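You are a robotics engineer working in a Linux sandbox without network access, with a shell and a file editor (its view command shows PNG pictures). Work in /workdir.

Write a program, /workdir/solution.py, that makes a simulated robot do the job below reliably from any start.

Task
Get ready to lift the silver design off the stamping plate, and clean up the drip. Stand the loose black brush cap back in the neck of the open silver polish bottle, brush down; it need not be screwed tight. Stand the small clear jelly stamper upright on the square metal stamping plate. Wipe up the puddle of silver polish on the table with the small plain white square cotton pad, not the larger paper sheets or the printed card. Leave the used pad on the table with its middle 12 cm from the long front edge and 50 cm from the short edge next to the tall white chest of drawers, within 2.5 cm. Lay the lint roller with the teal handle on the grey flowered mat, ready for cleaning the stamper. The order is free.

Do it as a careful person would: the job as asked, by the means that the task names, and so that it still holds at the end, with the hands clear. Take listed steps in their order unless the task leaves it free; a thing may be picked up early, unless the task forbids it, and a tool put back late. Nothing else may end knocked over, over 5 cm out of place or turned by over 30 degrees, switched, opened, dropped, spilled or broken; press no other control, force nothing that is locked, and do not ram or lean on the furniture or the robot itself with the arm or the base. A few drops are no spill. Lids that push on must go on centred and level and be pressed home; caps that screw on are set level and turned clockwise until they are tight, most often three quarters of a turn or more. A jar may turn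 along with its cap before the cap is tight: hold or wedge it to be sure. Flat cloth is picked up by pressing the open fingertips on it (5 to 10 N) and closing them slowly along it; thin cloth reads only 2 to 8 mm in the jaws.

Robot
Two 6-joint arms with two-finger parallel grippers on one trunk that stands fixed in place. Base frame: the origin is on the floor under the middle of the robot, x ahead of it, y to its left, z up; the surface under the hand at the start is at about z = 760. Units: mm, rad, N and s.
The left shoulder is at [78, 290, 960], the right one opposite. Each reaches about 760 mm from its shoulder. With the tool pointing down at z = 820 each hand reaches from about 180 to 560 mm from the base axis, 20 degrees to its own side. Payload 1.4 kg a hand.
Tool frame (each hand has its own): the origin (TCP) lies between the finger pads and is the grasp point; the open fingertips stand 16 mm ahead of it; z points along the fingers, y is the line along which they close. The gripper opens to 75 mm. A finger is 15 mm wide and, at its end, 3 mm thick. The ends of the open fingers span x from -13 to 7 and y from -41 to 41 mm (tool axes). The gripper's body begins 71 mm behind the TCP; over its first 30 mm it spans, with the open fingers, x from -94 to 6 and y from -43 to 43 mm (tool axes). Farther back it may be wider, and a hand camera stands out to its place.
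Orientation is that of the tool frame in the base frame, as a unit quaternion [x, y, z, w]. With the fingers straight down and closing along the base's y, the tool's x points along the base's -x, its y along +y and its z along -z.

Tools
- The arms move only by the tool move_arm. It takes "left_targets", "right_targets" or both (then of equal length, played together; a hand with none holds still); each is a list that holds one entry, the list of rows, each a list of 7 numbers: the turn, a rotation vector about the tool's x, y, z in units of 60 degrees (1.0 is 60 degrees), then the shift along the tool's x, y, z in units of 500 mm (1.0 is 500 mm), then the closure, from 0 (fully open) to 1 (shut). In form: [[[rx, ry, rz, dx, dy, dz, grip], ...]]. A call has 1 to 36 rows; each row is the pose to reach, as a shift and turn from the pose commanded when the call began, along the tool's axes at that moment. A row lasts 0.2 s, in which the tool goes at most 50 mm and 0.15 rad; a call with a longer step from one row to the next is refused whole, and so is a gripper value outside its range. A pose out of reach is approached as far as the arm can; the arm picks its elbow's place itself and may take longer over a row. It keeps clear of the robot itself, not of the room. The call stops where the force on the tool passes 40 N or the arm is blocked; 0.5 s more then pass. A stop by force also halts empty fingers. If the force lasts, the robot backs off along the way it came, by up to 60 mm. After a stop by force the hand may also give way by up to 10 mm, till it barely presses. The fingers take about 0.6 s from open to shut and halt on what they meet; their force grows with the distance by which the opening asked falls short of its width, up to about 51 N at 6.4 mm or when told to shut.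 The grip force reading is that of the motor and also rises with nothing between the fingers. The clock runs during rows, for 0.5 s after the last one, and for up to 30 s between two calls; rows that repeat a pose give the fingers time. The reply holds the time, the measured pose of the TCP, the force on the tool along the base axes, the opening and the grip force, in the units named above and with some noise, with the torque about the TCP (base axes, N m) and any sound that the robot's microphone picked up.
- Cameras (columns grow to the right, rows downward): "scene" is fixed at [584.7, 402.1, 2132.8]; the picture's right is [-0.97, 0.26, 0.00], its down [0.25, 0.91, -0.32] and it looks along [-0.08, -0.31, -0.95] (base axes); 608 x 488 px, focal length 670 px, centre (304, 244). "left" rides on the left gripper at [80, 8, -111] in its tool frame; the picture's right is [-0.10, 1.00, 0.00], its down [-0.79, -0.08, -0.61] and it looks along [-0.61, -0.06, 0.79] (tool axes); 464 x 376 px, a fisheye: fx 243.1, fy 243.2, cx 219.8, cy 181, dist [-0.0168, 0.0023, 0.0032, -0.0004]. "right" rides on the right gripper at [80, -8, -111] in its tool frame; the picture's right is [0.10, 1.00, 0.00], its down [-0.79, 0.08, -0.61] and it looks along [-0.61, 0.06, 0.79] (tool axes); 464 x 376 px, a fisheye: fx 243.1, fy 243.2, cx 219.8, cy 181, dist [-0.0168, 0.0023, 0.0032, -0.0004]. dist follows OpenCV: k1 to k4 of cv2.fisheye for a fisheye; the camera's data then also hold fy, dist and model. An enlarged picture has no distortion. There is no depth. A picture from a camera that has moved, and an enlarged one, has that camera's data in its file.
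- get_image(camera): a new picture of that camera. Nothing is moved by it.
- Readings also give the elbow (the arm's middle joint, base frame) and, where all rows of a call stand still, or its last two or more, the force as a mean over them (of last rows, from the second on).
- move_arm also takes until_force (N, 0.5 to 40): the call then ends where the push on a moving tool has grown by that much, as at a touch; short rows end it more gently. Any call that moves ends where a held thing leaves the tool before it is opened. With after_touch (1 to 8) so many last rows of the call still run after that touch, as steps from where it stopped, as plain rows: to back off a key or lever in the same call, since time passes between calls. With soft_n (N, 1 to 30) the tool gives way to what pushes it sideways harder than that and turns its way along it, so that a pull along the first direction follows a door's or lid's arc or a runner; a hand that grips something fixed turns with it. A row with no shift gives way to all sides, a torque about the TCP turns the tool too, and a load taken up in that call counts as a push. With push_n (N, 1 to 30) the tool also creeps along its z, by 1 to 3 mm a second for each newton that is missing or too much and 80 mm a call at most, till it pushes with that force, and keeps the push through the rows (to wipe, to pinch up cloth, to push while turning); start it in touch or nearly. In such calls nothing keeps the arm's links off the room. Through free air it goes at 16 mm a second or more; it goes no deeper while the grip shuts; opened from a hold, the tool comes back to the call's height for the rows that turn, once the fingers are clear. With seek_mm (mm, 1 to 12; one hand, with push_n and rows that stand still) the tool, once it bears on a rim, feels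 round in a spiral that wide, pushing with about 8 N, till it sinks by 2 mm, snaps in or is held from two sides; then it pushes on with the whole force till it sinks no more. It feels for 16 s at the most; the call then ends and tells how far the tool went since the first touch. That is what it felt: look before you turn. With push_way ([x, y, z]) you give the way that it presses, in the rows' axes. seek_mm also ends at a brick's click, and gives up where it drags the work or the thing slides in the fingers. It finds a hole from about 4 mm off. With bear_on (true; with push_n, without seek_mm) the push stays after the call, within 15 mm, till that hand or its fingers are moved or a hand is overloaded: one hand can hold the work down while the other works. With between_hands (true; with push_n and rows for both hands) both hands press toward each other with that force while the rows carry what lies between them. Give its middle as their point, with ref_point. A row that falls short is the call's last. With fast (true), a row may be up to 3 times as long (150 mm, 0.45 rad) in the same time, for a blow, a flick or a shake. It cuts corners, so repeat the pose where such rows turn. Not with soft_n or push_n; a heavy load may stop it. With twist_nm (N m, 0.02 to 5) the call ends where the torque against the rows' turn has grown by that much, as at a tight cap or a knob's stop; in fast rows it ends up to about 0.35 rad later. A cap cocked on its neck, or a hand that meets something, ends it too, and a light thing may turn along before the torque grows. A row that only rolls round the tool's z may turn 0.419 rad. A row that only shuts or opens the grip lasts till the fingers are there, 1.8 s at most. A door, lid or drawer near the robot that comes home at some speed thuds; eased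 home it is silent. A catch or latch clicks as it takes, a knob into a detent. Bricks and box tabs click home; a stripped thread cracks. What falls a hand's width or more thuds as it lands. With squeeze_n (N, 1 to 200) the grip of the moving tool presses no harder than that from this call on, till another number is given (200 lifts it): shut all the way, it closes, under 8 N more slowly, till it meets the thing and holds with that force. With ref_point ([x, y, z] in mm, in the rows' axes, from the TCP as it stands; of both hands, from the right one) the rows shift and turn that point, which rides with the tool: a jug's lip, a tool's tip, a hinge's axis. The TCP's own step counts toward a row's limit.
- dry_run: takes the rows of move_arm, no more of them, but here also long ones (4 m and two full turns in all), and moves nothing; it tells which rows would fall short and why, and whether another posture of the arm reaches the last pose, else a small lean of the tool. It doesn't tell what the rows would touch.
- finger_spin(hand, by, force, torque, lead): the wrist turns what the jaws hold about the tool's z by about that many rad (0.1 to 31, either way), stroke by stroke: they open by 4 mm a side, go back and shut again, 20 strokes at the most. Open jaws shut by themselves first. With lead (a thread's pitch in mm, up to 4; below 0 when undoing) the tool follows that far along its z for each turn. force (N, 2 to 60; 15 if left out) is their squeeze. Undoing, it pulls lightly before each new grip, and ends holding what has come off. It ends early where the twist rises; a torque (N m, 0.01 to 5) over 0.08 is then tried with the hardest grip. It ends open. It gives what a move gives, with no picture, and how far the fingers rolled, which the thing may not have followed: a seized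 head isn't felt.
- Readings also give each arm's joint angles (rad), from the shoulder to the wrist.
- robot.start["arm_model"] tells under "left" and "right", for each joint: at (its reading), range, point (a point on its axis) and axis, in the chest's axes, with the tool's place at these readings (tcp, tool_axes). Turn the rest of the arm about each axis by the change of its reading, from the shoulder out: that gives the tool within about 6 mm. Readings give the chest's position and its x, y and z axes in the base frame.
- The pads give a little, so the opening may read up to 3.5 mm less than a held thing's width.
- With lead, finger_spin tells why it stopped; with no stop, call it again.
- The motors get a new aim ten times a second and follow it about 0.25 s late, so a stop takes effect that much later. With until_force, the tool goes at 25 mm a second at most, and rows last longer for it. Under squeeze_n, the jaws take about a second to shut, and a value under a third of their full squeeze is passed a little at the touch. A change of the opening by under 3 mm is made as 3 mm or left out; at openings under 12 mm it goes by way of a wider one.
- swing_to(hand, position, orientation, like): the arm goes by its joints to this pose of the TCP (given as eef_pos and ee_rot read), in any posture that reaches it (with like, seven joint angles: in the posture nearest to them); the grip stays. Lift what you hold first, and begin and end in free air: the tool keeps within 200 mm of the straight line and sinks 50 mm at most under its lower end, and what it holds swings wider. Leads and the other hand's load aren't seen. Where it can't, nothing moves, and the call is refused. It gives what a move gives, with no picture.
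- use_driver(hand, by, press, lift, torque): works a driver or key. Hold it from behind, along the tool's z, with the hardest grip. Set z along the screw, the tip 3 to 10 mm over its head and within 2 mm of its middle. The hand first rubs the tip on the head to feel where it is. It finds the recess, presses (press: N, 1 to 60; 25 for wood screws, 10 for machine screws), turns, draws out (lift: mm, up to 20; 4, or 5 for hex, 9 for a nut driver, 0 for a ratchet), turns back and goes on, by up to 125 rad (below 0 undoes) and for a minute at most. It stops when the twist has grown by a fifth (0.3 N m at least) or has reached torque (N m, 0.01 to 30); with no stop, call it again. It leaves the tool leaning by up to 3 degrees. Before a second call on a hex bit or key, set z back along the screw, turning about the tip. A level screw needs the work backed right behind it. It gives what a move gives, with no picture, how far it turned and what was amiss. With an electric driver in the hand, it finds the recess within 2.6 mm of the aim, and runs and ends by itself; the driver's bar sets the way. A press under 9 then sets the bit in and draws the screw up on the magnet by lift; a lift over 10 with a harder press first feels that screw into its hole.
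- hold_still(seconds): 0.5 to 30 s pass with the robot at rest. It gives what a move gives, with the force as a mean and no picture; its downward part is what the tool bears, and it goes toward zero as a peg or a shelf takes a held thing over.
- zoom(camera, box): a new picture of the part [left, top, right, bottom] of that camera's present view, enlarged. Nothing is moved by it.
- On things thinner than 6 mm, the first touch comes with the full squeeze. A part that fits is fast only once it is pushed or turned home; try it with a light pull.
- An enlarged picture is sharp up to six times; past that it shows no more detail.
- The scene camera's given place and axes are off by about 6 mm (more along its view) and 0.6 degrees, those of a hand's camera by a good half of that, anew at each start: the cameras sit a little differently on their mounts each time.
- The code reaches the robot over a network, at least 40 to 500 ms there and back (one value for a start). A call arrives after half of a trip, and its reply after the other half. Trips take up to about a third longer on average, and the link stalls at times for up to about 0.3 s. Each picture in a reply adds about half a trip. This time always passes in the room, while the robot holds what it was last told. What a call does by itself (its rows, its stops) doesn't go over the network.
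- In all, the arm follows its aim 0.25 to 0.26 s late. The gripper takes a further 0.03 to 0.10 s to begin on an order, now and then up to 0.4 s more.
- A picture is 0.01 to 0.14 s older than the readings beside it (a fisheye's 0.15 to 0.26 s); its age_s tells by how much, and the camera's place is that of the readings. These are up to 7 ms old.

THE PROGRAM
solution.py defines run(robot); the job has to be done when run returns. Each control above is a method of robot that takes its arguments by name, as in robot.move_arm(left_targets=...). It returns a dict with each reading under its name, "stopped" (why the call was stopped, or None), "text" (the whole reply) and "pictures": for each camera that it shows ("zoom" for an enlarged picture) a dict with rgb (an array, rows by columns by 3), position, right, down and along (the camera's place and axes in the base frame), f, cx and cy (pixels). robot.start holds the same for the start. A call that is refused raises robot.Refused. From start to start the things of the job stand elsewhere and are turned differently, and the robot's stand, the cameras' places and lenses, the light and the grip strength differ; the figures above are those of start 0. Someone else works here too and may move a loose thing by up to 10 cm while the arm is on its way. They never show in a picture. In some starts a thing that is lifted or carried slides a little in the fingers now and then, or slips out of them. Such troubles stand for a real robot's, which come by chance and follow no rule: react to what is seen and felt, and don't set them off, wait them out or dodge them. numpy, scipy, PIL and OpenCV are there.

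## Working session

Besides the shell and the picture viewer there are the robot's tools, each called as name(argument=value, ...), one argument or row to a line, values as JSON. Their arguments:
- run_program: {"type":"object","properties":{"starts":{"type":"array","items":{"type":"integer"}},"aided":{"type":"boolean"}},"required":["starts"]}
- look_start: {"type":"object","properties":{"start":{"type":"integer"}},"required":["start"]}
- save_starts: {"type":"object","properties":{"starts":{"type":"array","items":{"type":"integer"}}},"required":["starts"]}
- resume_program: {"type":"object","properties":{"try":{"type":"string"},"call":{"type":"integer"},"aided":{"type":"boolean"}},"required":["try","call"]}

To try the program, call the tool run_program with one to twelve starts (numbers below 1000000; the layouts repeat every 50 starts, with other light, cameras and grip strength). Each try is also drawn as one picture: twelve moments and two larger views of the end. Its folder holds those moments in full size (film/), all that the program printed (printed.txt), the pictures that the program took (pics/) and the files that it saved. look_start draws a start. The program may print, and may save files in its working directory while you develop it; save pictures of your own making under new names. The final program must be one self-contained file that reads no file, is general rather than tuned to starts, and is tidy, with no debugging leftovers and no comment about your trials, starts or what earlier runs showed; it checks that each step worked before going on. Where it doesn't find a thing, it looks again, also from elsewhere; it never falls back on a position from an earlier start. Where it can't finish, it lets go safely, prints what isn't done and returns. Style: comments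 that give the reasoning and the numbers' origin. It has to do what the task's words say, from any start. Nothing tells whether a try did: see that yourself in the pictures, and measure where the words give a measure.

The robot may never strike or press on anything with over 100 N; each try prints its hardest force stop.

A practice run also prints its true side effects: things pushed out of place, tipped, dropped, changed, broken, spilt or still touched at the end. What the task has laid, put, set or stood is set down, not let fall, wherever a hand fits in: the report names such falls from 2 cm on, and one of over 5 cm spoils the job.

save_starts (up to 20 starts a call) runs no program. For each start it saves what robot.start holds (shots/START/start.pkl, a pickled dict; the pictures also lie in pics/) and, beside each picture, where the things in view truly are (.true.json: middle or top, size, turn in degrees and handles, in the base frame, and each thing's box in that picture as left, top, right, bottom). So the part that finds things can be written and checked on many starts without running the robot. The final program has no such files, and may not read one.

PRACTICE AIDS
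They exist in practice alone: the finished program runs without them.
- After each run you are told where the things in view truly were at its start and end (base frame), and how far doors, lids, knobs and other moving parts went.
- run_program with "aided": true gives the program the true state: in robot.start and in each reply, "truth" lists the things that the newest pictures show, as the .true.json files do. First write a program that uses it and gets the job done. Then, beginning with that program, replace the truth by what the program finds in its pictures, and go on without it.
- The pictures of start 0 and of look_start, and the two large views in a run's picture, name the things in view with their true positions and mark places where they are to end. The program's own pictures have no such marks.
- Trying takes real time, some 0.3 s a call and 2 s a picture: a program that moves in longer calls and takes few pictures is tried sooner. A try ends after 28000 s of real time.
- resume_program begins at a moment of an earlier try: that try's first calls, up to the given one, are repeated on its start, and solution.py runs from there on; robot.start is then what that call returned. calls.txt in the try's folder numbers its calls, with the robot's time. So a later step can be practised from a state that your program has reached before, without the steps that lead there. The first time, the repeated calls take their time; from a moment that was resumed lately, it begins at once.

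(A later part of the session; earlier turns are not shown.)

```bash
cd /workdir; cat src/h_job.py; cat devrun.py dev.py exp6.py exp5.py
```

```text
# ---------------------------------------------------------------- wiping

class PadSlide:
    """Slides the pad over the table under the fingertips, through stops (x, y, mm a row)."""

    OPENING, PUSH = 24.0, 4  # N; it flattens the pad, and the pad still slides before the fingers do

    def __init__(self, arms, survey, stops):
        self.x, self.stops, self.pressing = survey[PAD], stops, False
        places = lifted(np.array([self.x[:2]] + [stop[:2] for stop in stops]), PAD.z + FINGER[3, 2])
        azimuth = np.radians(np.arange(-120, 121, 5.0))
        R, options = leaning(azimuth, 0.0), []
        for arm in arms:
            cost = (azimuth + 0.96 * arm.sign) ** 2 + 0.0  # this way the camera also sees the mat
            for p in polyline(places, 3):
                p = np.tile(p, (len(R), 1))
                cost += stretch(arm, p, R) + crowding(arm, p, R, self.OPENING, survey.obstacles())
            options.append((cost.min(), R[cost.argmin()], arm))
        self.cost, self.R, self.arm = min(options, key=lambda option: option[0])
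        if not np.isfinite(self.cost):
            raise Trouble("neither arm can slide the pad along its way")

    def over(self, height):
        return lifted(self.x, PAD.z + FINGER[3, 2] + height), self.R

    def run(self):
        self.arm.swing([self.arm.aside(300, 400, 0.5), self.arm.solve(*self.over(130))[0]], opening=self.OPENING)
        self.press()
        for *stop, step in self.stops:
            self.slide(stop, step)

    def press(self):
        arm = self.arm
        arm.swing([arm.solve(*self.over(70))[0]])
        arm.locate()
        for height, reach in ((25, 12), (8, 6)):
            self.x = sight(arm, PAD, self.x, reach)
            arm.settle(*self.over(height), 2.5, 2)
        arm.shift(*self.over(4))
        self.pressing = True
        arm.play([arm.aim] * 8, push_n=self.PUSH)

    def slide(self, stop, step):
        """Goes by short legs, and after each sees where the pad has got to."""
        arm = self.arm
        for _ in range(25):
            way = lifted(stop - self.x[:2], 0.0)
            if np.linalg.norm(way) < 4:
                return
            before = arm.pose()[0]
            arm.glide(way * min(1, 40 / np.linalg.norm(way)), self.R, step, push_n=self.PUSH)
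            arm.locate()
            here = arm.pose()[0]
            self.x = sight(arm, PAD, self.x + at_height(here - before, 0), 12)
            if np.linalg.norm(here[:2] - self.x[:2]) > 12:  # the fingers have slid toward its edge
                self.release()
                self.press()
        raise Trouble("the pad does not follow the fingers")

    def release(self):
        """Takes the sideways pull off, lest the hand flick the pad, and lifts by more than it has crept."""
        if self.pressing:
            arm, self.pressing = self.arm, False
            p, R = arm.reading()
            p = at_height(p, arm.aim[0][2])
            arm.play(arm.rows([arm.inverse(p + height * UP, R)[0] for height in (0, 0, 0, 60)], 12))
            arm.swing([arm.inverse(*arm.aim)[0]])


# ---------------------------------------------------------------- the job

class Job:
    """Looks, does the first step that is still open, and looks again, till all are done."""

    TRIES = 4
    FROM_FRONT, FROM_SIDE = 120.0, 500.0  # the pad's place

    def __init__(self, robot):
        self.robot = robot
        self.arms = [Arm(robot, side) for side in ("right", "left")]
        for arm in self.arms:
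            for y in (470, 400, 330):  # over the plain table the fingers' outlines are clear
                arm.swing([arm.aside(300, y, 0.6)])
                if arm.find_fingers():
                    break
            arm.park()
        self.mat = Mat(SceneCamera(robot))
        for arm in self.arms:
            self.calibrate(arm)
        self.survey = self.bottle = self.pad_goal = self.puddle = None

    def calibrate(self, arm):
        """Sees the mat in postures as different as those that the steps will need."""
        arm.mat = self.mat
        for x, y, z, lean, roll in ((-130, 90, 900, 0.25, 0), (-60, 60, 880, 0.55, 1.5), (-60, 60, 880, 0.55, -1.5),
                                    (-30, 40, 880, 0.75, 0)):
            p = at_height(self.mat.centre + [x, -arm.sign * y, 0], z)
            q, spare = arm.solve(p, leaning(np.arctan2(*(p - arm.shoulder)[1::-1]), lean) @ turn(2, roll))
            if spare > 3:
                arm.swing([q])
                arm.locate()
        arm.park()

    # -- finding

    def look(self):
        self.survey = Survey(self.mat, self.bottle)
        if self.survey[BOTTLE] is not None:
            self.bottle = self.survey[BOTTLE]

    def other_plans(self):
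        """The table round the mat from the scene camera, and then from each hand."""
        yield self.survey.around()
        for arm in self.arms[::-1]:
            plans = []
            for x, y, lean in ((-290, 380, 0), (-290, 130, 0), (-130, 100, 0.35), (-130, 300, 0.35)):
                p = at_height(self.mat.centre + [x, -arm.sign * y, 0], 960)
                out = unit((p - arm.shoulder) * [1, 1, 0])
                R = leaning(np.arctan2(out[1], out[0]), lean)
                if np.isfinite(stretch(arm, p, R)):
                    arm.swing([arm.solve(p, R)[0]], opening=OPEN)
                    centre = at_height(p + 250 * lean * out, MAT_Z)
                    plans.append(Plan([arm.locate() or arm.picture()], centre, (190, 190), 0.6))
            arm.park()
            yield from plans

    def need(self, *shapes):
        plans = self.other_plans()
        while missing := [shape for shape in shapes if self.survey[shape] is None]:
            plan = next(plans, None)
            if plan is None:
                raise Trouble(f"{missing[0].name} is nowhere to be seen")
            for shape in missing:
                self.survey.seek(shape, plan)

    def find_pad_goal(self):
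        """Measures from the table's edges. The chest of drawers is on the robot's right.

        That corner is beyond the scene camera's picture, so the right hand looks at it; also at
        the front edge, where the robot's stand hides that from the scene camera.
        """
        arm, scene, back = self.arms[0], [self.mat.scene.picture()], heading(np.pi)
        x = self.mat.centre[0] - 220
        front = (table_edge(scene, np.array([x, -250, TABLE_Z]), back, 200)
                 or table_edge(scene, np.array([x, -520, TABLE_Z]), back, 80))
        try:
            for p, lean in (([260, -520, 1040], 0.35), ([300, -490, 1000], 0.55), ([220, -560, 1060], 0.2)):
                arm.swing([arm.solve(np.array(p, float), leaning(-np.pi / 2, lean))[0]], opening=OPEN)
                self.robot.hold_still(seconds=0.5)
                hand = [arm.picture()]
                front = front or table_edge(hand, np.array([x, -560, TABLE_Z]), back, 60)
                if front is None:
                    continue
                point, out = front
                right = np.cross(UP, out)
                start = point - 35 * out + (-500 - point[1]) / right[1] * right
                side = table_edge(hand, start, right, 21)
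                if side is not None:
                    return (point - self.FROM_FRONT * out + ((side[0] - point) @ right - self.FROM_SIDE) * right)[:2]
        finally:
            arm.park()
        raise Trouble("the table's corner is not to be seen")

    # -- the steps, and how each is seen to be done

    def perform(self, action):
        arm = action.arm
        try:
            action.run()
        finally:
            action.release()
            p, R = arm.pose()
            for height in (12, 50):
                arm.shift(raised(arm, p, height), R)
            arm.swing([arm.solve(raised(arm, p, 130), R)[0]])
            arm.park()

    def cap_is_in(self):
        return self.survey[CAPPED] is not None

    def put_cap_in(self):
        self.need(CAP, BOTTLE)
        self.bottle = self.survey[BOTTLE]
        self.perform(CapErrand(self.arms, self.survey))

    def stamper_stands(self):
        stamper, plate = self.survey[STAMPER], self.survey[PLATE]
        return stamper is not None and plate is not None and np.linalg.norm(stamper - plate[:2]) < 12

    def stand_stamper(self):
        self.need(STAMPER, PLATE)
        if not self.stamper_stands():
            self.perform(StamperErrand(self.arms, self.survey))

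    def roller_lies(self):
        x = self.survey[ROLLER]
        return x is not None and self.survey.on_mat(lifted(x, MAT_Z) + np.outer([-60, 95], heading(x[2])), 0).all()

    def lay_roller(self):
        self.need(ROLLER)
        if not self.roller_lies():
            self.perform(RollerErrand(self.arms, self.survey))

    def is_wiped(self):
        """Either no polish is left, or the last pass took up no more, since the pad is soaked."""
        left = sum(map(len, self.survey.puddles()))
        return left == 0 or (self.puddle is not None and left > 0.85 * self.puddle and left < 600)

    def wipe(self):
        """Slowly right through the puddle, so that it soaks in, and on to the pad's place."""
        self.need(PAD)
        if self.pad_goal is None:
            self.pad_goal = self.find_pad_goal()
        puddles, pad = self.survey.puddles(), self.survey[PAD][:2]
        middle = puddles[0][:, :2].mean(0)
        along = unit(middle - pad)
        extent = (puddles[0][:, :2] - middle) @ along
        stops = [(*(middle + (extent.min() - 40) * along), 5), (*(middle + (extent.max() + 18) * along), 0.25)]
        self.perform(PadSlide(self.arms, self.survey, stops + [(*self.pad_goal, 5)]))
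        self.puddle = sum(map(len, puddles))

    def pad_lies(self):
        pad = self.survey[PAD]
        return pad is not None and self.pad_goal is not None and np.linalg.norm(pad[:2] - self.pad_goal) < 8

    def leave_pad(self):
        self.need(PAD)
        if self.pad_goal is None:
            self.pad_goal = self.find_pad_goal()
        if not self.pad_lies():
            self.perform(PadSlide(self.arms, self.survey, [(*self.pad_goal, 5)]))

    def work(self):
        """Returns the steps that are not done. The cap is first, since it lies against the plate."""
        steps = {"stand the brush cap in the bottle": (self.cap_is_in, self.put_cap_in),
                 "stand the stamper on the plate": (self.stamper_stands, self.stand_stamper),
                 "lay the lint roller on the mat": (self.roller_lies, self.lay_roller),
                 "wipe up the puddle": (self.is_wiped, self.wipe),
                 "leave the pad at its place": (self.pad_lies, self.leave_pad)}
        tries = dict.fromkeys(steps, 0)
        while True:
            self.look()
            undone = [name for name, (done, _) in steps.items() if not done()]
            name = min(undone, key=lambda name: tries[name] // 2, default=None)  # after two tries, others go first
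            if name is None or tries[name] >= self.TRIES:
                return undone
            tries[name] += 1
            try:
                steps[name][1]()
            except (Trouble, self.robot.Refused) as trouble:
                print(f"Could not {name} this time: {trouble}")


def run(robot):
    try:
        undone = Job(robot).work()
    except (Trouble, robot.Refused) as trouble:
        print(f"The job is not done: {trouble}")
        return
    print("Not done: " + "; ".join(undone) if undone else "All steps are done.")
"""development wrapper: the sources plus logging"""
import sys,time,traceback; sys.path.insert(0,'/workdir')
import dev,numpy as np
M=dev.load();np.set_printoptions(precision=1,suppress=True,linewidth=200)
LOG=open('log.txt','w');ST={}
def log(*a): print(f"[{ST['r'].n if 'r' in ST else 0}]",*a,file=LOG,flush=True)
def wrap(owner,name,after=None,before=None):
    f=getattr(owner,name)
    def g(*a,**k):
        if before: before(*a,**k)
        r=f(*a,**k)
        if after: after(r,*a,**k)
        return r
    setattr(owner,name,g)
def fit_after(r,shape,view,x,reach,edges=None):
    if edges is None and view.C[2]<1500:
        log('   fit',shape.name,'moved',r[0][:2]-x[:2],np.degrees(r[0][2:]-x[2:]),f'score {r[1]:.2f} reach {reach} camz {view.C[2]:.0f}');dev.keep('fit',view,name=shape.name,x0=x,x=r[0],score=r[1],n=ST['r'].n,reach=reach)
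wrap(M.Shape,'fit',fit_after)
def seek_before(S,shape,plan): pass
def survey_after(r,S,mat,bottle):
    c=mat.centre;log('SURVEY',' | '.join(f"{k.name[4:]} {np.r_[v[:2]-c[:2],np.degrees(v[2:])]}" for k,v in S.places.items()),'stands',len(S.stands),'puddles',[len(p) for p in S.puddles()],'scores',ST.pop('sc',''))
    for v in mat.views: dev.keep('mat',v,centre=c,yaw=mat.yaw,n=ST['r'].n)
    dev.keep('wideplan',S.wide.view,n=ST['r'].n)
wrap(M.Survey,'__init__',survey_after)
def find_after(r,shape,plan,count=8):
    if r: ST['sc']=ST.get('sc','')+f" {shape.name.split()[-1] if shape is not M.CAPPED else 'capped'} "+'/'.join(f'{s:.2f}' for x,s in [r[0]]+[q for q in r if np.linalg.norm(q[0][:2]-r[0][0][:2])>20][:1])
wrap(M.Shape,'find',find_after);wrap(M.Roller,'find',find_after)
def errand_after(r,e,arms,survey):
    R=M.compose(e.goal,e.grip)[1];log('ERRAND',e.SHAPE.name,e.arm.side,f'cost {e.cost:.1f} lean at place {np.degrees(np.arccos(-R[2,2])):.0f}','grip',e.grip[0],'goal',e.goal[0]-survey.mat.centre,f'{np.degrees(np.arctan2(e.goal[1][1,0],e.goal[1][0,0])):.0f}')
wrap(M.Errand,'__init__',errand_after)
wrap(M.PadSlide,'__init__',lambda r,e,*a:log('PADSLIDE',e.arm.side,f'cost {e.cost:.1f}',np.array(e.stops)))
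wrap(M.Arm,'settle',lambda r,a,p,R,within,tries=4:log(f'  settle {r:.1f}/{within} z {p[2]:.0f}',a.pose()[0]-p,'F',a.reply[a.side+'_contact_force']))
wrap(M.Arm,'locate',lambda r,a:r is None and log('   no locate at',a.pose()[0]))
wrap(M.Arm,'find_fingers',lambda r,a:r or log('no fingers'))
wrap(M.Arm,'jaws',lambda r,a,o,**k:log('  jaws',o,r))
wrap(M.Errand,'travel',lambda r,e,b:log('  travelled, height',round(e.arm.pose()[0][2]-M.compose(e.base,e.grip)[0][2]),'w',e.arm.width()))
def grip_after(view,e,*o):
    p,R=e.taken;q,Q=e.grip;a=M.rotvec(R.T@Q)[1];log('   grip slip',Q.T@(p-q),f'{np.degrees(a):.1f} q {ST.get("q",0):.2f} w {e.arm.width()}')
    dev.keep('grip',view,name=e.SHAPE.name,taken=e.taken,grip=e.grip,mount=e.arm.mount,n=ST['r'].n,x=e.x,bottle=getattr(e,'bottle',None))
wrap(M.Errand,'look_at_grip',grip_after)
wrap(M,'search',lambda r,*a:ST.update(q=r[1]))
wrap(M.CapErrand,'look',lambda r,e,reach:log('  cap tip',e.where(61)-M.at_height(e.bottle,M.NECK_Z),'mouth',e.where(32)-M.at_height(e.bottle,M.NECK_Z),'F',e.arm.reply[e.arm.side+'_contact_force']))
wrap(M.CapErrand,'feed',lambda r,e,s,d:log(' feed',s,r))
wrap(M.PadSlide,'press',lambda r,e:log('  pressed',e.arm.pose()[0]-e.over(0)[0]))
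wrap(M.Arm,'glide',lambda r,a,way,R,step,**k:log('  glide',way,step,a.pose()[0]-a.mat.centre,'F',a.reply[a.side+'_contact_force']))
def edge_after(r,views,start,out,half):
    log('  edge',start,out,r);views[0].C[2]<1500 and dev.keep('edge',views[0])
wrap(M,'table_edge',edge_after)
def goal_after(r,j):
    d=j.mat.local(M.at_height(r,761))-[-298,-250];log('PAD GOAL error',d);ST['goal']=d
wrap(M.Job,'find_pad_goal',goal_after)
M.print=lambda *a:(log(*a),print(*a))
def run(robot):
    robot=ST['r']=dev.Rec(robot);t=time.time()
    try: M.run(robot)
    except Exception: log(traceback.format_exc());print(traceback.format_exc()[-900:])
    print('calls',robot.n,'time',robot.last.get('time'),f'real {time.time()-t:.0f}s','goal err',ST.get('goal'))
"""development helpers: build, record and replay"""
import glob,pickle,os,json,numpy as np
from PIL import Image
def source(): return ''.join(open(f).read() for f in sorted(glob.glob('/workdir/src/*.py')))
def load():
    import types,sys
    open('/tmp/built_%d.py'%os.getpid(),'w').write(source())
    m=types.ModuleType('main');exec(compile(source(),'/tmp/built_%d.py'%os.getpid(),'exec'),m.__dict__);return m
def strip(r):
    r=dict(r);r['pictures']={k:{a:b for a,b in v.items() if a!='rgb'} for k,v in r.get('pictures',{}).items()};return r
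class Rec:
    def __init__(s,robot):
        if 'scene' not in robot.start.get('pictures',{}) or 'left' not in robot.start['pictures']:
            st=dict(robot.hold_still(seconds=.5));st['pictures']={c:robot.get_image(camera=c)['pictures'][c] for c in ('scene','left','right')};robot.start=st
        s.r=robot;s.start=robot.start;s.Refused=robot.Refused;s.f=open('calls.pkl','wb');pickle.dump(('start',{},strip(robot.start)),s.f);s.n=0;s.last=robot.start
    def __getattr__(s,name):
        def call(**kw):
            r=getattr(s.r,name)(**kw);s.n+=1;s.last=r;pickle.dump((name,kw,strip(r)),s.f);s.f.flush();return r
        return call
def calls(run):
    out=[];f=open(f'/workdir/runs/{run}/calls.pkl','rb')
    while True:
        try: out.append(pickle.load(f))
        except EOFError: return out
_idx={}
def index(run,C):
    if run not in _idx:
        fs=sorted((f for f in os.listdir(f'/workdir/runs/{run}/pics') if f.endswith('.png') and f[0].isdigit()),key=lambda f:int(f.split('_')[0]))
        nums=sorted({int(f.split('_')[0]) for f in fs})
        ns=[n for n,c in enumerate(C) if c[2]['pictures']]
        _idx[run]=dict(zip(ns,nums))
    return _idx[run]
def reply(run,n,C=None):
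    C=C or calls(run);r=dict(C[n][2]);i=index(run,C)
    r['pictures']={k:dict(v,rgb=np.array(Image.open(f'/workdir/runs/{run}/pics/{i[n]:03d}_{k}.png').convert('RGB'))) for k,v in r['pictures'].items()};return r
def rgb(run,n,C=None): return list(reply(run,n,C)['pictures'].values())[0]['rgb']
class End(BaseException): pass
class Replay:
    class Refused(Exception): pass
    def __init__(s,run): s.run=run;s.C=calls(run);s.n=0;s.start=s.last=reply(run,0,s.C)
    def __getattr__(s,name):
        def call(**kw):
            s.n+=1
            if s.n>=len(s.C) or s.C[s.n][0]!=name: raise End(s.n,name)
            s.last=reply(s.run,s.n,s.C);return s.last
        return call
def things(r):
    T={}
    for o in r['truth']:
        if o['name']=='polish brush cap' and 'polish brush cap' in T and o['tilt']<30: continue
        T[o['name']]=o
    return T
def keep(tag,view,**extra):
    with open('views.pkl','ab') as f: pickle.dump((tag,dict(view.__dict__),extra),f)
def views(run,M):
    out=[];f=open(f'/workdir/runs/{run}/views.pkl','rb')
    while True:
        try: t,d,e=pickle.load(f)
        except EOFError: return out
        v=M.View.__new__(M.View);v.__dict__.update(d);v.tag=t;v.extra=e;out.append(v)
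from exp5 import *
PAD.least_close=0.05
def run(robot):
    try: run_(robot)
    except Exception as e:
        import traceback;log(traceback.format_exc());print(repr(e)[:150])
def run_(robot):
    s=int(os.getcwd().split('start')[-1]);j,a=begin(robot);c=j.mat.centre;S=j.survey
    P=S.puddles()[0].mean(0)[:2];goal=P+[0,-130];st={}
    def measure(t):
        if t!='0':
            st['e'].release();p,R=a.pose();a.swing([a.solve(at_height(p,910),R)[0]]);a.park()
        mid=at_height(P+[-20,10],760);pl=Plan(j.mat.scene.cover(corners(mid,(100,170)),.4),mid,(100,170),.5);dev.keep('m'+t,pl.view)
        x=PAD.find(pl,3)[0][0];S.places[PAD]=x
        sh=np.log(pl.view.rgb+12.);tint=pl.blurred(sh[...,2]-sh[...,0],1);tint-=np.median(tint)
        ok=(block(x,0,0,(28,28))[0](pl.points)>2)&(j.mat.local(pl.points)[...,0]<-152)&(pl.points[...,1]<P[1]+135)
        m=broad((tint>.04)&ok&(tint<.2),3);L,n=ndimage.label(m);A=[(L==k).sum()/4 for k in range(1,n+1)]
        b=pl.points[L==1+np.argmax(A)].mean(0)[:2] if n else P;log('MEASURE',t,A,'bead',b-P,'pad',x[:2]-P);return b
    def new(op=24,push=4):
        e=st['e']=PadSlide([a],S,[(*goal,5)]);e.OPENING,e.PUSH=op,push;a.swing([a.aside(300,400,.5),a.solve(*e.over(130))[0]],opening=op);e.press();return e
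    def go(to,step,tol=5):
        e=st['e']
        for k in range(5):
            way=at_height(to-a.pose()[0][:2],0)
            if np.linalg.norm(way)<tol: break
            a.glide(way,e.R,step,push_n=e.PUSH)
    def snap(t): dev.keep('w'+t,a.enlarged(np.array([a.pose()[0]-15*UP]),90))
    def wait(t):
        for _ in range(int(t/7)): a.play([a.aim]*33,push_n=st['e'].PUSH)
    b=measure('0');push,step,up=VARIANT[s];print(push,step,up)
    if up=='pinch':
        e=new(40,7)
        for op in (34,28,22,16,10,5,0): a.play([a.aim]*2,op,push_n=7)
        e.release();e.x=np.r_[P-[0,65],0];a.swing([a.solve(*e.over(35))[0]]);a.locate();a.settle(*e.over(push),1.5,3);snap('low')
        for k in range(3): a.glide(np.array([0,33.,0]),e.R,step);snap(str(k))
        e.pressing=True;e.release();snap('up');e.x=np.r_[P-[0,110],0];a.swing([a.solve(*e.over(35))[0]]);a.locate();a.settle(*e.over(8),2,2);a.jaws(30);e.pressing=True
    else:
        e=new(24,push);go(b-[0,70],6,8)
        if up is None: go(P+[0,40],step,12)
        else:
            a.play([(a.aim[0]+up*UP,a.aim[1])]*2);a.glide(at_height(P+[0,44]-a.pose()[0][:2],0),e.R,step)
        snap('0');e.PUSH=1;go(P-[0,30],5,15)
    measure('1')
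VARIANT={9:(1,5,None),1:(1,3,None),4:(1,7,None),6:(4,5,None),13:(9,5,None),19:(1,5,1.5),0:(1,1.5,3),2:(7,2,'pinch')}
import os,devrun,dev;from devrun import M,log,ST
globals().update({k:v for k,v in M.__dict__.items() if not k.startswith('__') and k not in('run','print')})
def begin(robot):
    robot=ST['r']=dev.Rec(robot);j=Job.__new__(Job);j.robot=robot;j.arms=[Arm(robot,s) for s in ('right','left')];a=j.arms[0]
    a.swing([a.aside(300,470,.6)]);a.find_fingers()
    for b in j.arms: b.park()
    j.mat=Mat(SceneCamera(robot));j.calibrate(a);j.survey=j.bottle=j.pad_goal=j.puddle=None;j.look();return j,a
def run(robot):
    try: run_(robot)
    except Exception as e:
        import traceback;log(traceback.format_exc());print(repr(e)[:150])
def run_(robot):
    s=int(os.getcwd().split('start')[-1]);j,a=begin(robot);c=j.mat.centre;S=j.survey
    P=S.puddles()[0].mean(0)[:2];goal=P+[0,-130]
    def measure(t):
        if t!='0':
            p,R=a.pose();a.swing([a.solve(at_height(p,910),R)[0]]);a.park()
        mid=at_height(P+[0,-30],760);pl=Plan(j.mat.scene.cover(corners(mid,(80,150)),.4),mid,(80,150),.5);dev.keep('m'+t,pl.view)
        x=PAD.find(pl,3)[0][0];S.places[PAD]=x;return x
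    def new(op=24,push=4):
        e=PadSlide([a],S,[(*goal,5)]);e.OPENING,e.PUSH=op,push;a.swing([a.aside(300,400,.5),a.solve(*e.over(130))[0]],opening=op);e.press();return e
    def go(e,to,step): a.glide(at_height(to-a.pose()[0][:2],0),e.R,step,push_n=e.PUSH)
    def snap(t): dev.keep('w'+t,a.enlarged(np.array([a.pose()[0]-15*UP]),90));log(t,a.width(),a.pose()[0]-at_height(P,760),a.reply['right_contact_force'])
    def pinch():
        e=new(40,7)
        for op in (34,28,22,16,10,5,0): a.play([a.aim]*2,op,push_n=7)
        snap('pinched');e.release();a.locate();snap('lifted');return e
    def lay(e,at):
        e.x=np.r_[at,0];a.swing([a.solve(*e.over(35))[0]]);a.locate();a.settle(*e.over(12),2,2);a.shift(*e.over(7));a.play([a.aim]*8,push_n=2);e.pressing=True;snap('laid')
    def wait(t,f):
        for _ in range(int(t/7)): a.play([a.aim]*33,push_n=f)
    def bead():
        j.look();L=j.survey.puddles();return L[0].mean(0)[:2] if L else P
    measure('0');v=VARIANT[s];print(v)
    if v=='dab':
        e=pinch();lay(e,P);a.play([a.aim]*3,16,push_n=2);a.play([a.aim]*3,28,push_n=2);a.play([a.aim]*3,38,push_n=2);e.release();measure('1');j.robot.hold_still(seconds=30);measure('2')
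        e=new();wait(14,4);go(e,goal,3);e.release();measure('3')
    if v=='held':
        e=pinch();lay(e,P);e.PUSH=4;wait(7,4)
        for d in ((0,30),(0,-40),(20,-30),(20,40),(-20,40),(-20,-40),(0,0)): go(e,P+d,5)
        snap('wiped');e.release();lay(e,goal);a.play([a.aim]*3,30,push_n=2);e.release();measure('1')
    if v=='fast':
        e=new();go(e,P-[0,65],5);go(e,P+[0,6],20);e.release();measure('1');j.robot.hold_still(seconds=30);measure('2');e=new();go(e,goal,3);e.release();measure('3')
    if v=='light':
        e=new(24,1);go(e,P-[0,62],5);go(e,P+[0,30],.25);snap('end');go(e,goal,5);e.release();measure('1')
    if v=='hard':
        e=new(24,12);go(e,P-[0,62],5);go(e,P+[0,30],1);snap('end');go(e,goal,5);e.release();measure('1')
    if v=='slide+dab':
        e=new();go(e,P-[0,62],5);go(e,P+[0,10],.5);go(e,goal,5);e.release();measure('1');b=bead()
        e=pinch();lay(e,b);wait(14,2);a.play([a.aim]*3,28,push_n=2);a.play([a.aim]*3,38,push_n=2);e.release();measure('2');e=new();go(e,goal,3);e.release();measure('3')
VARIANT={1:'dab',4:'held',6:'fast',9:'light',13:'hard',19:'slide+dab'}
```

```bash
cd /workdir; cat ov.py; cat t26.py; ls runs | tail -30; python - <<'E'
import dev
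C=dev.calls('027_start1')
import collections
print(collections.Counter((c[0],tuple(c[2]['pictures'])) for c in C))
E
```

```text
"""ov.py size cols run:n,n,... -> overlays of fit/grip views"""
from data import *
SH={s.name:s for s in (BOTTLE,CAPPED,STAMPER,PLATE,PAD,CAP,ROLLER)}
def grip_lines(v,grip=None):
    e=v.extra;p,R=e['taken'];q,Q=grip or e['grip'];L=SH[e['name']].lines(0*e['x'],p+R@e['mount'][0]);return [(l-q)@Q for l in L]
def overlay(v,size):
    e=v.extra;k=size/v.rgb.shape[1];im=cv2.resize(bright(v.rgb,.7),None,fx=k,fy=k,interpolation=cv2.INTER_AREA)
    if v.tag=='fit': draw(v,SH[e['name']].lines(e['x'],v.C),im,scale=k);t=f"{e['score']:.2f}"
    elif v.tag=='grip':
        draw(v.placed(*e['mount']),grip_lines(v),im,scale=k);t=''
        if e['bottle'] is not None: draw(v,BOTTLE.lines(e['bottle'],v.C),im,(0,255,0),scale=k)
    else: t=''
    return label(im,f"{e.get('n','')} {v.tag} {t}")
if __name__=='__main__':
    ims=[]
    for a in sys.argv[3:]:
        run,ns=a.split(':');V=dev.views(run,M);ns=ns.split(',')
        for n in ns:
            ims+=[overlay(v,int(sys.argv[1])) for v in V if v.tag in('fit','grip') and str(v.extra['n'])==n][-1:] if n.isdigit() else [overlay(v,int(sys.argv[1])) for v in tag(V,n)]
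    save('v/a.png',tile(ims,int(sys.argv[2])))
from data import *
run,side,n0,n1=sys.argv[1],sys.argv[2],int(sys.argv[3]),int(sys.argv[4]);C=dev.calls(run)
A=Arm.__new__(Arm);A.sign=1. if side=='right' else -1.;A.shoulder=np.array([60.0, -300.0 * A.sign, 960.0])
def rd(r): return np.array(r[side+'_eef_pos']),Rotation.from_quat(r[side+'_ee_rot']).as_matrix()
aim=rd([c[2] for c in C[:n0] if side+"_eef_pos" in c[2]][-1])
np.set_printoptions(precision=1)
for n in range(n0,min(n1,len(C))):
    name,kw,r=C[n]
    if name!='move_arm' or side+'_targets' not in kw: continue
    row=np.array(kw[side+'_targets'][0][-1]);p,R=aim;d=R@row[3:6]*500;aim=p+d,R@spin(row[:3]*np.pi/3)
    q,Q=rd(r);print(n,len(kw[side+'_targets'][0]),kw.get('push_n'),'cmd',d,'lag',aim[0]-q,'dq',np.round((A.inverse(*aim)[0]-A.inverse(q,Q)[0])*1000).astype(int),'F',r[side+'_contact_force'],'T',r[side+'_torque'],r['text'].split('\n')[-1][:0],r['stopped'] or '')
028_start1
028_start13
028_start19
028_start4
028_start6
028_start9
029_start1
029_start13
029_start19
029_start4
029_start6
029_start9
030_start1
030_start13
030_start6
030_start9
031_start1
031_start6
031_start9
032_start1
032_start6
032_start9
033_start0
033_start1
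033_start13
033_start19
033_start2
033_start4
033_start6
033_start9
Counter({('move_arm', ()): 395, ('zoom', ('zoom',)): 279, ('hold_still', ()): 252, ('get_image', ('right',)): 216, ('get_image', ('left',)): 117, ('get_image', ('scene',)): 2, ('start', ('scene', 'right', 'left')): 1})
```

```bash
cd /workdir; sed -n 1,60p runs/027_start1/log.txt | cut -c1-220
```

```text
[57] SURVEY open bottle [-92.1 -12.1] | plate [-8.8 11.6 36.6] | brush cap [-20.5 -20.5  25.1] | stamper [ 12.9 183. ] | lint roller [-216.5  329.  -129.3] | cotton pad [-248.1 -150.4    8. ] stands 3 puddles [1199] scor
[57] ERRAND the brush cap right cost 1.0 lean at place 56 grip [-11.3  -0.5 780.4] goal [ 593.9 -361.7   57.2] 153
[61]    fit the brush cap moved [ 0.2 -0.2] [0.] score 0.57 reach 12 camz 892
[73]   settle 3.4/3 z 810 [-1.4 -0.9 -3. ] F [2.3, 2.0, -1.5]
[74]    fit the brush cap moved [-0.2 -0.2] [0.] score 0.62 reach 4 camz 851
[77]   settle 1.3/1.5 z 790 [-0.8 -1.  -0.1] F [-1.8, -1.4, 0.5]
[78]    fit the brush cap moved [0.1 0. ] [0.] score 0.56 reach 2 camz 833
[81]   settle 0.8/1 z 780 [0.3 0.6 0.4] F [1.1, -0.1, 2.2]
[82]   jaws 0 15.1
[87]   travelled, height 28 w 15.1
[88]    grip slip [-1.   0.5  0.8] 0.0 q 0.55 w 15.1
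[91]    grip slip [-0.9  0.5  0.7] 0.4 q 0.51 w 15.1
[91]    fit the open bottle moved [-1.6 -1.1] [] score 0.18 reach 6 camz 1021
[96]   travelled, height 28 w 15.1
[105]   settle 0.6/2 z 791 [0.1 0.3 0.5] F [-3.0, -2.1, 1.3]
[106]    grip slip [-0.8 -0.1  0.5] -14.8 q 0.57 w 15.1
[112]   settle 0.8/1.5 z 783 [-0.7  0.   0.4] F [4.9, 2.3, -1.8]
[118]   settle 1.6/2 z 779 [-1.  -0.3  1.2] F [-5.0, -3.1, 1.7]
[119]   jaws 28.0 28.3
[120]   jaws 28.0 28.3
[124] Could not stand the brush cap in the bottle this time: the open bottle is not where it was
[139] SURVEY open bottle [-92.1 -12.1] | plate [-8.7 11.6 36.6] | brush cap [-15.9 -17.8  24.7] | stamper [ 12.9 183. ] | lint roller [-216.4  329.1 -129.3] | cotton pad [-248.1 -150.4    8. ] stands 3 puddles [1204] sco
[139] ERRAND the brush cap right cost 0.9 lean at place 54 grip [-11.9  -0.5 780.3] goal [ 593.9 -361.7   57.2] 153
[143]    fit the brush cap moved [ 0.2 -0.2] [0.7] score 0.58 reach 12 camz 887
[146]   settle 2.0/3 z 810 [-1.2  0.3  1.6] F [-4.7, -1.8, 1.1]
[147]    fit the brush cap moved [ 0.2 -0.1] [-0.7] score 0.54 reach 4 camz 849
[150]   settle 1.2/1.5 z 790 [ 0.1  0.2 -1.2] F [-5.8, -4.4, 1.0]
[151]    fit the brush cap moved [-0.8 -0.4] [-0.4] score 0.50 reach 2 camz 827
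[154]   settle 0.9/1 z 780 [-0.1 -0.7  0.5] F [-1.6, -0.6, 1.6]
[155]   jaws 0 15.1
[160]   travelled, height 30 w 15.1
[161]    grip slip [2.2 0.8 1.2] 26.2 q 0.36 w 15.1
[166]   travelled, height 39 w 14.8
[178]   settle 101.6/2 z 792 [-86.4 -52.7  -8.7] F [-1.5, -0.7, 4.8]
[179]    grip slip [0.8 0.7 1.8] 4.1 q 0.54 w 15.4
[185]   settle 2.1/1.5 z 785 [ 2.1 -0.2 -0.5] F [7.9, 3.2, 0.1]
[191]   settle 4.1/2 z 781 [0.8 1.  3.9] F [-6.6, -4.3, 2.3]
[192]   jaws 28.0 28.3
[193]   jaws 28.0 28.3
[197] Could not stand the brush cap in the bottle this time: the brush cap has turned in the fingers
[212] SURVEY open bottle [-91.1 -11.6] | plate [-7.8 12.4 36.8] | brush cap [-11.4 -15.4  24.4] | stamper [ 13.8 183.7] | lint roller [-216.4  329.1 -129.3] | cotton pad [-248.1 -150.4    8. ] stands 3 puddles [1202] sco
[212] ERRAND the stamper left cost 1.0 lean at place 40 grip [  0.   0. 801.] goal [  -7.8   12.4 -760. ] -90
[216]    fit the stamper moved [0.8 0.2] [] score 0.46 reach 12 camz 902
[225]   settle 2.7/3 z 831 [-0.8  1.6 -2. ] F [0.1, 0.1, -2.2]
[226]    fit the stamper moved [ 0.  -0.2] [] score 0.40 reach 4 camz 861
[238]   settle 4.3/1.5 z 811 [-2.2 -0.2 -3.7] F [8.1, -0.8, -0.7]
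[239]    fit the stamper moved [0.1 0.2] [] score 0.33 reach 2 camz 840
[251]   settle 2.4/1 z 801 [-1.3  0.3 -2. ] F [-3.1, 1.0, 0.1]
[252]   jaws 0 32.5
[257]   travelled, height 21 w 32.5
[258]    grip slip [-0.4 -0.4 -0.1] 0.0 q 0.31 w 32.5
[259]    fit the plate moved [-1.4  1.3] [-0.8] score 0.28 reach 6 camz 856
[264]   travelled, height 15 w 32.5
[273]   settle 1.8/2 z 811 [0.2 0.8 1.6] F [9.7, -2.7, -2.7]
[274]    grip slip [-0.  -0.2 -0.8] 0.4 q 0.33 w 32.5
[280]   settle 0.7/1.5 z 803 [-0.4  0.5 -0.2] F [5.1, -2.0, 1.0]
[286]   settle 2.5/2 z 799 [1.5 0.  2. ] F [-1.4, 0.4, 1.1]
[287]   jaws 50.0 50.4
[288]   jaws 50.0 50.4
[292] Could not stand the stamper on the plate this time: the plate is not where it was
```

```bash
cd /workdir; python ov.py 500 3 027_start1:78,88,91,106,161,179 027_start8:97,191; cat data.py
```

```text
from tools import *
import dev,sys,glob,time;M=dev.load();globals().update({k:v for k,v in M.__dict__.items() if not k.startswith('__')})
from tools import tile
np.set_printoptions(precision=2,suppress=True,linewidth=170)
RUNS=[f'026_start{s}' for s in (0,2,3,5,7,10,11,14,17,23,25,28)]+['019_start8','016_start1','016_start4','019_start27']
def load(run):
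    V=dev.views(run,M);e=[v for v in V if v.tag=='mat'][0].extra;c=e['centre'];s=int(run.split('start')[1]);T={}
    for cam in ['scene','left','right']:
        for o in json.load(open(f'/workdir/shots/{s}/pics/000_{cam}.true.json'))['things']:
            if o['name']=='polish brush cap' and o['tilt']<30: continue
            T[o['name']]=o
    m=np.array(T['flowered work mat']['centre'])
    W=lambda p: c+turn(2,e['yaw'])@(np.array(p,float)-m)
    return V,c,e['yaw'],T,m,W
def tag(V,*t): return [v for v in V if v.tag in t]
def label(im,s): im=np.ascontiguousarray(im);cv2.putText(im,str(s),(3,14),0,.45,(255,255,0));return im
```

View /workdir/v/a.png

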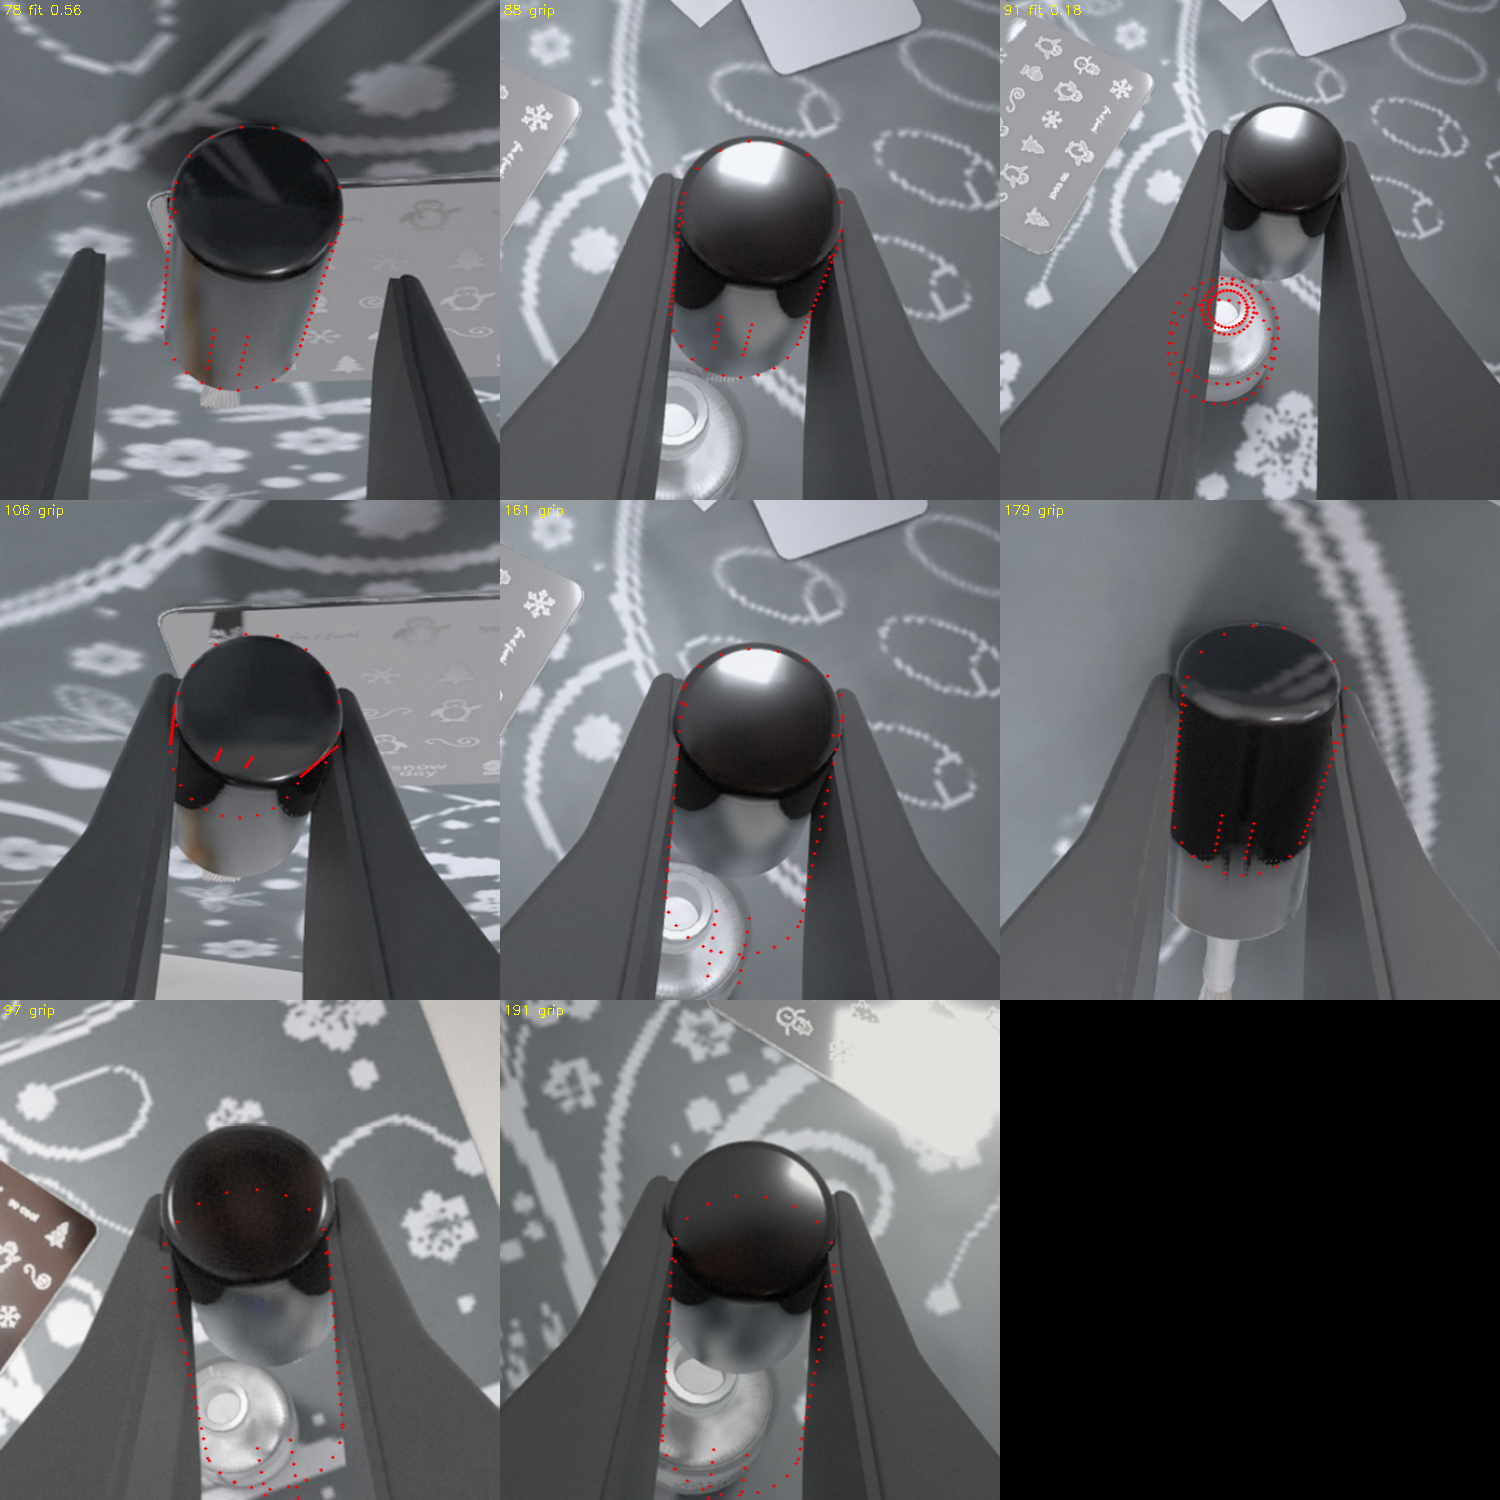

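```bash
cd /workdir; python t26.py 027_start1 right 59 82 | cut -c1-150; echo; python t26.py 027_start1 left 214 252 | cut -c1-150;  python t26.py 027_start1 left 265 288 | cut -c1-150; cat t24.py | head -40
```

```text
62 7 None cmd [  7.1   6.2 -44.2] lag [ 1.2  2.  -1.4] dq [ 1  8 -8 -5 -2  5] F [-4.6, -2.2, 0.7] T [-0.08, -0.03, -0.05]  
65 2 None cmd [ 1.5 -1.2  9.4] lag [1.9 0.1 8.5] dq [ -2 -18   6  -4   1   5] F [-3.3, -1.9, -0.8] T [0.02, -0.06, 0.01]  
68 2 None cmd [0.5 0.3 4.5] lag [ 2.6  0.7 12.1] dq [ -1 -22   3  -1   3   2] F [3.2, 2.1, -1.7] T [0.01, -0.03, -0.01]  
71 2 None cmd [0.3 0.7 3.4] lag [ 3.3  1.6 14.8] dq [ -1 -31  13 -13   1   2] F [7.7, 4.9, -2.3] T [-0.04, 0.0, -0.01]  
75 4 None cmd [  2.8   1.6 -36.2] lag [ 2.   0.7 -3. ] dq [ 0 11 -7 -9  3  0] F [-3.2, -2.9, 0.7] T [-0.02, 0.06, -0.01]  
79 2 None cmd [ -3.5   0.1 -14.2] lag [-2.1 -1.8 -8.1] dq [-1 10 10 -8 -2 -4] F [2.9, 1.5, 1.7] T [-0.07, 0.04, 0.0]  

217 7 None cmd [ 10.7   3.1 -44.4] lag [ 3.5  2.1 -2.7] dq [ -7  12 -12  -8 -11 -12] F [-5.6, 0.4, 1.0] T [0.01, 0.06, 0.1]  
220 2 None cmd [1.9 1.  1.2] lag [ 3.4  0.5 -0.7] dq [ -4  10 -16  -1  -7  -6] F [-3.8, -0.1, 1.2] T [0.08, -0.03, 0.06]  
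223 2 None cmd [ 3.4 -5.2 12.5] lag [ 5.4 -1.5 11.2] dq [  2 -10 -18   5   5   4] F [-3.1, 1.7, -1.3] T [-0.06, -0.05, -0.04]  
227 4 None cmd [  1.9  -3.  -31.3] lag [ 5.1 -2.2  0.3] dq [  3  11 -17  -9   5   2] F [2.6, -1.2, -0.3] T [0.03, 0.09, -0.01]  
230 2 None cmd [-0.6  3.8 -1.4] lag [ 2.4  0.8 -0.7] dq [ -2   9 -13   1   0   0] F [-11.3, 2.7, 0.3] T [-0.02, -0.07, 0.0]  
233 2 None cmd [ 3.5  2.2 11.3] lag [4.3 1.9 9.1] dq [ -4 -14  -3  -5   1  -1] F [4.9, -1.5, -0.3] T [-0.03, 0.07, 0.0]  
236 2 None cmd [-1.9 -0.5 -0.6] lag [ 4.6  1.2 10.1] dq [ -2 -13  -9   1   7   1] F [11.8, -2.3, -1.9] T [-0.03, 0.06, 0.03]  
240 3 None cmd [ -4.9   1.4 -23.3] lag [ 2.7  1.9 -4.4] dq [ -2  15  -8 -12   9  -3] F [-3.5, 1.6, 1.1] T [-0.04, 0.03, 0.0]  
243 2 None cmd [ 3.5 -2.8  2.9] lag [ 4.4 -0.5  0.3] dq [  0   9 -15  -6   2  -1] F [-10.2, 2.3, 1.5] T [-0.01, -0.02, 0.04]  
246 2 None cmd [1.  1.  2.1] lag [3.4 1.3 1.3] dq [ -2   9 -19   5   7   2] F [-7.5, 1.7, -0.3] T [-0.08, 0.01, 0.03]  
249 2 None cmd [ 0.3 -0.5  3.6] lag [3.8 1.8 4.5] dq [ -2   1 -15   4   8   2] F [-7.7, 1.8, -0.2] T [-0.05, -0.04, -0.07]  
265 2 None cmd [ 7.7  5.3 -9.3] lag [ -0.5   3.7 -12.7] dq [ -4  26   0 -14   6  -4] F [-7.0, 1.3, 0.8] T [-0.01, 0.05, 0.0]  
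268 2 None cmd [ -3.3   2.3 -10.5] lag [ -3.5   2.7 -13.6] dq [-2 26  0 -2  4  1] F [-8.3, 2.0, 2.2] T [-0.03, 0.03, -0.03]  
271 3 None cmd [ 5.6 -8.  20.6] lag [ 2.4 -1.8  5.5] dq [ 1 -9 -3 -1 -5  2] F [2.1, -1.3, -1.9] T [-0.01, 0.04, -0.01]  
275 2 None cmd [ -1.   -0.2 -16.5] lag [ -2.7  -2.  -14.4] dq [ 4 29 -3 -5 -2  2] F [-8.4, 1.3, 1.2] T [0.05, -0.05, 0.07]  
278 2 None cmd [-5.6  4.9 -9.8] lag [ -4.6   4.  -14.7] dq [-4 30 -6  7  2 -4] F [1.9, -1.5, 0.0] T [-0.07, 0.01, -0.05]  
281 2 None cmd [-0.3 -1.2 -6.4] lag [ -6.3   0.2 -16.7] dq [ 0 29  2  3 -8  2] F [-4.5, 0.5, 1.9] T [0.01, 0.0, 0.04]  
284 2 None cmd [ 0.1 -0.   0.5] lag [ -6.4   0.7 -16.2] dq [ -2  29   0   6 -10  -2] F [-2.3, 0.6, 2.3] T [0.03, 0.06, 0.03]  
287 3 None cmd [0. 0. 0.] lag [ -5.1   0.7 -13. ] dq [-1 20  8 -3 -7 -2] F [0.9, -0.2, 0.3] T [0.03, 0.01, 0.04]  
from data import *
np.set_printoptions(precision=1,suppress=True,linewidth=200,formatter={'float':lambda x:f'{x:6.1f}'})
class R: pass
run,side,n0,n1=sys.argv[1],sys.argv[2],int(sys.argv[3]),int(sys.argv[4])
C=dev.calls(run);r=R();r.start=dev.reply(run,0,C);a=Arm(r,side)
for n,(k,kw,rep) in enumerate(C[:n1]):
    now0=a.inverse(*a.reading())[0]
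    if k!='move_arm' or side+'_targets' not in kw:
        if side+'_eef_pos' in rep:
            a.reply=rep
            if n>=n0 and k=='hold_still': print(n,'    creep',(a.inverse(*a.reading())[0]-now0)*1e3)
        continue
    T=np.array(kw[side+'_targets'][0]);p0,R0=a.aim;aim0=a.inverse(p0,R0)[0]
    P=p0+T[:,3:6]@R0.T*500;Rs=R0@spin(T[:,:3]*np.pi/3);a.aim=(P[-1],Rs[-1]);a.reply=rep
    Q=a.inverse(P,Rs)[0];now=a.inverse(*a.reading())[0]
    wig=len(T)>=6 and np.abs(Q[-1]-Q[-2]+0.014*.2*np.array([1,1,-1,1.5,1.5,1.5])).max()<1e-3
    if n>=n0: print(n,f'{len(T):2d} moved',(now-now0)*1e3,' lag',(Q[-1]-now)*1e3,'WIG' if wig else '',np.array(rep[side+'_contact_force']))
    if wig or rep['stopped']: a.aim=a.reading()
```

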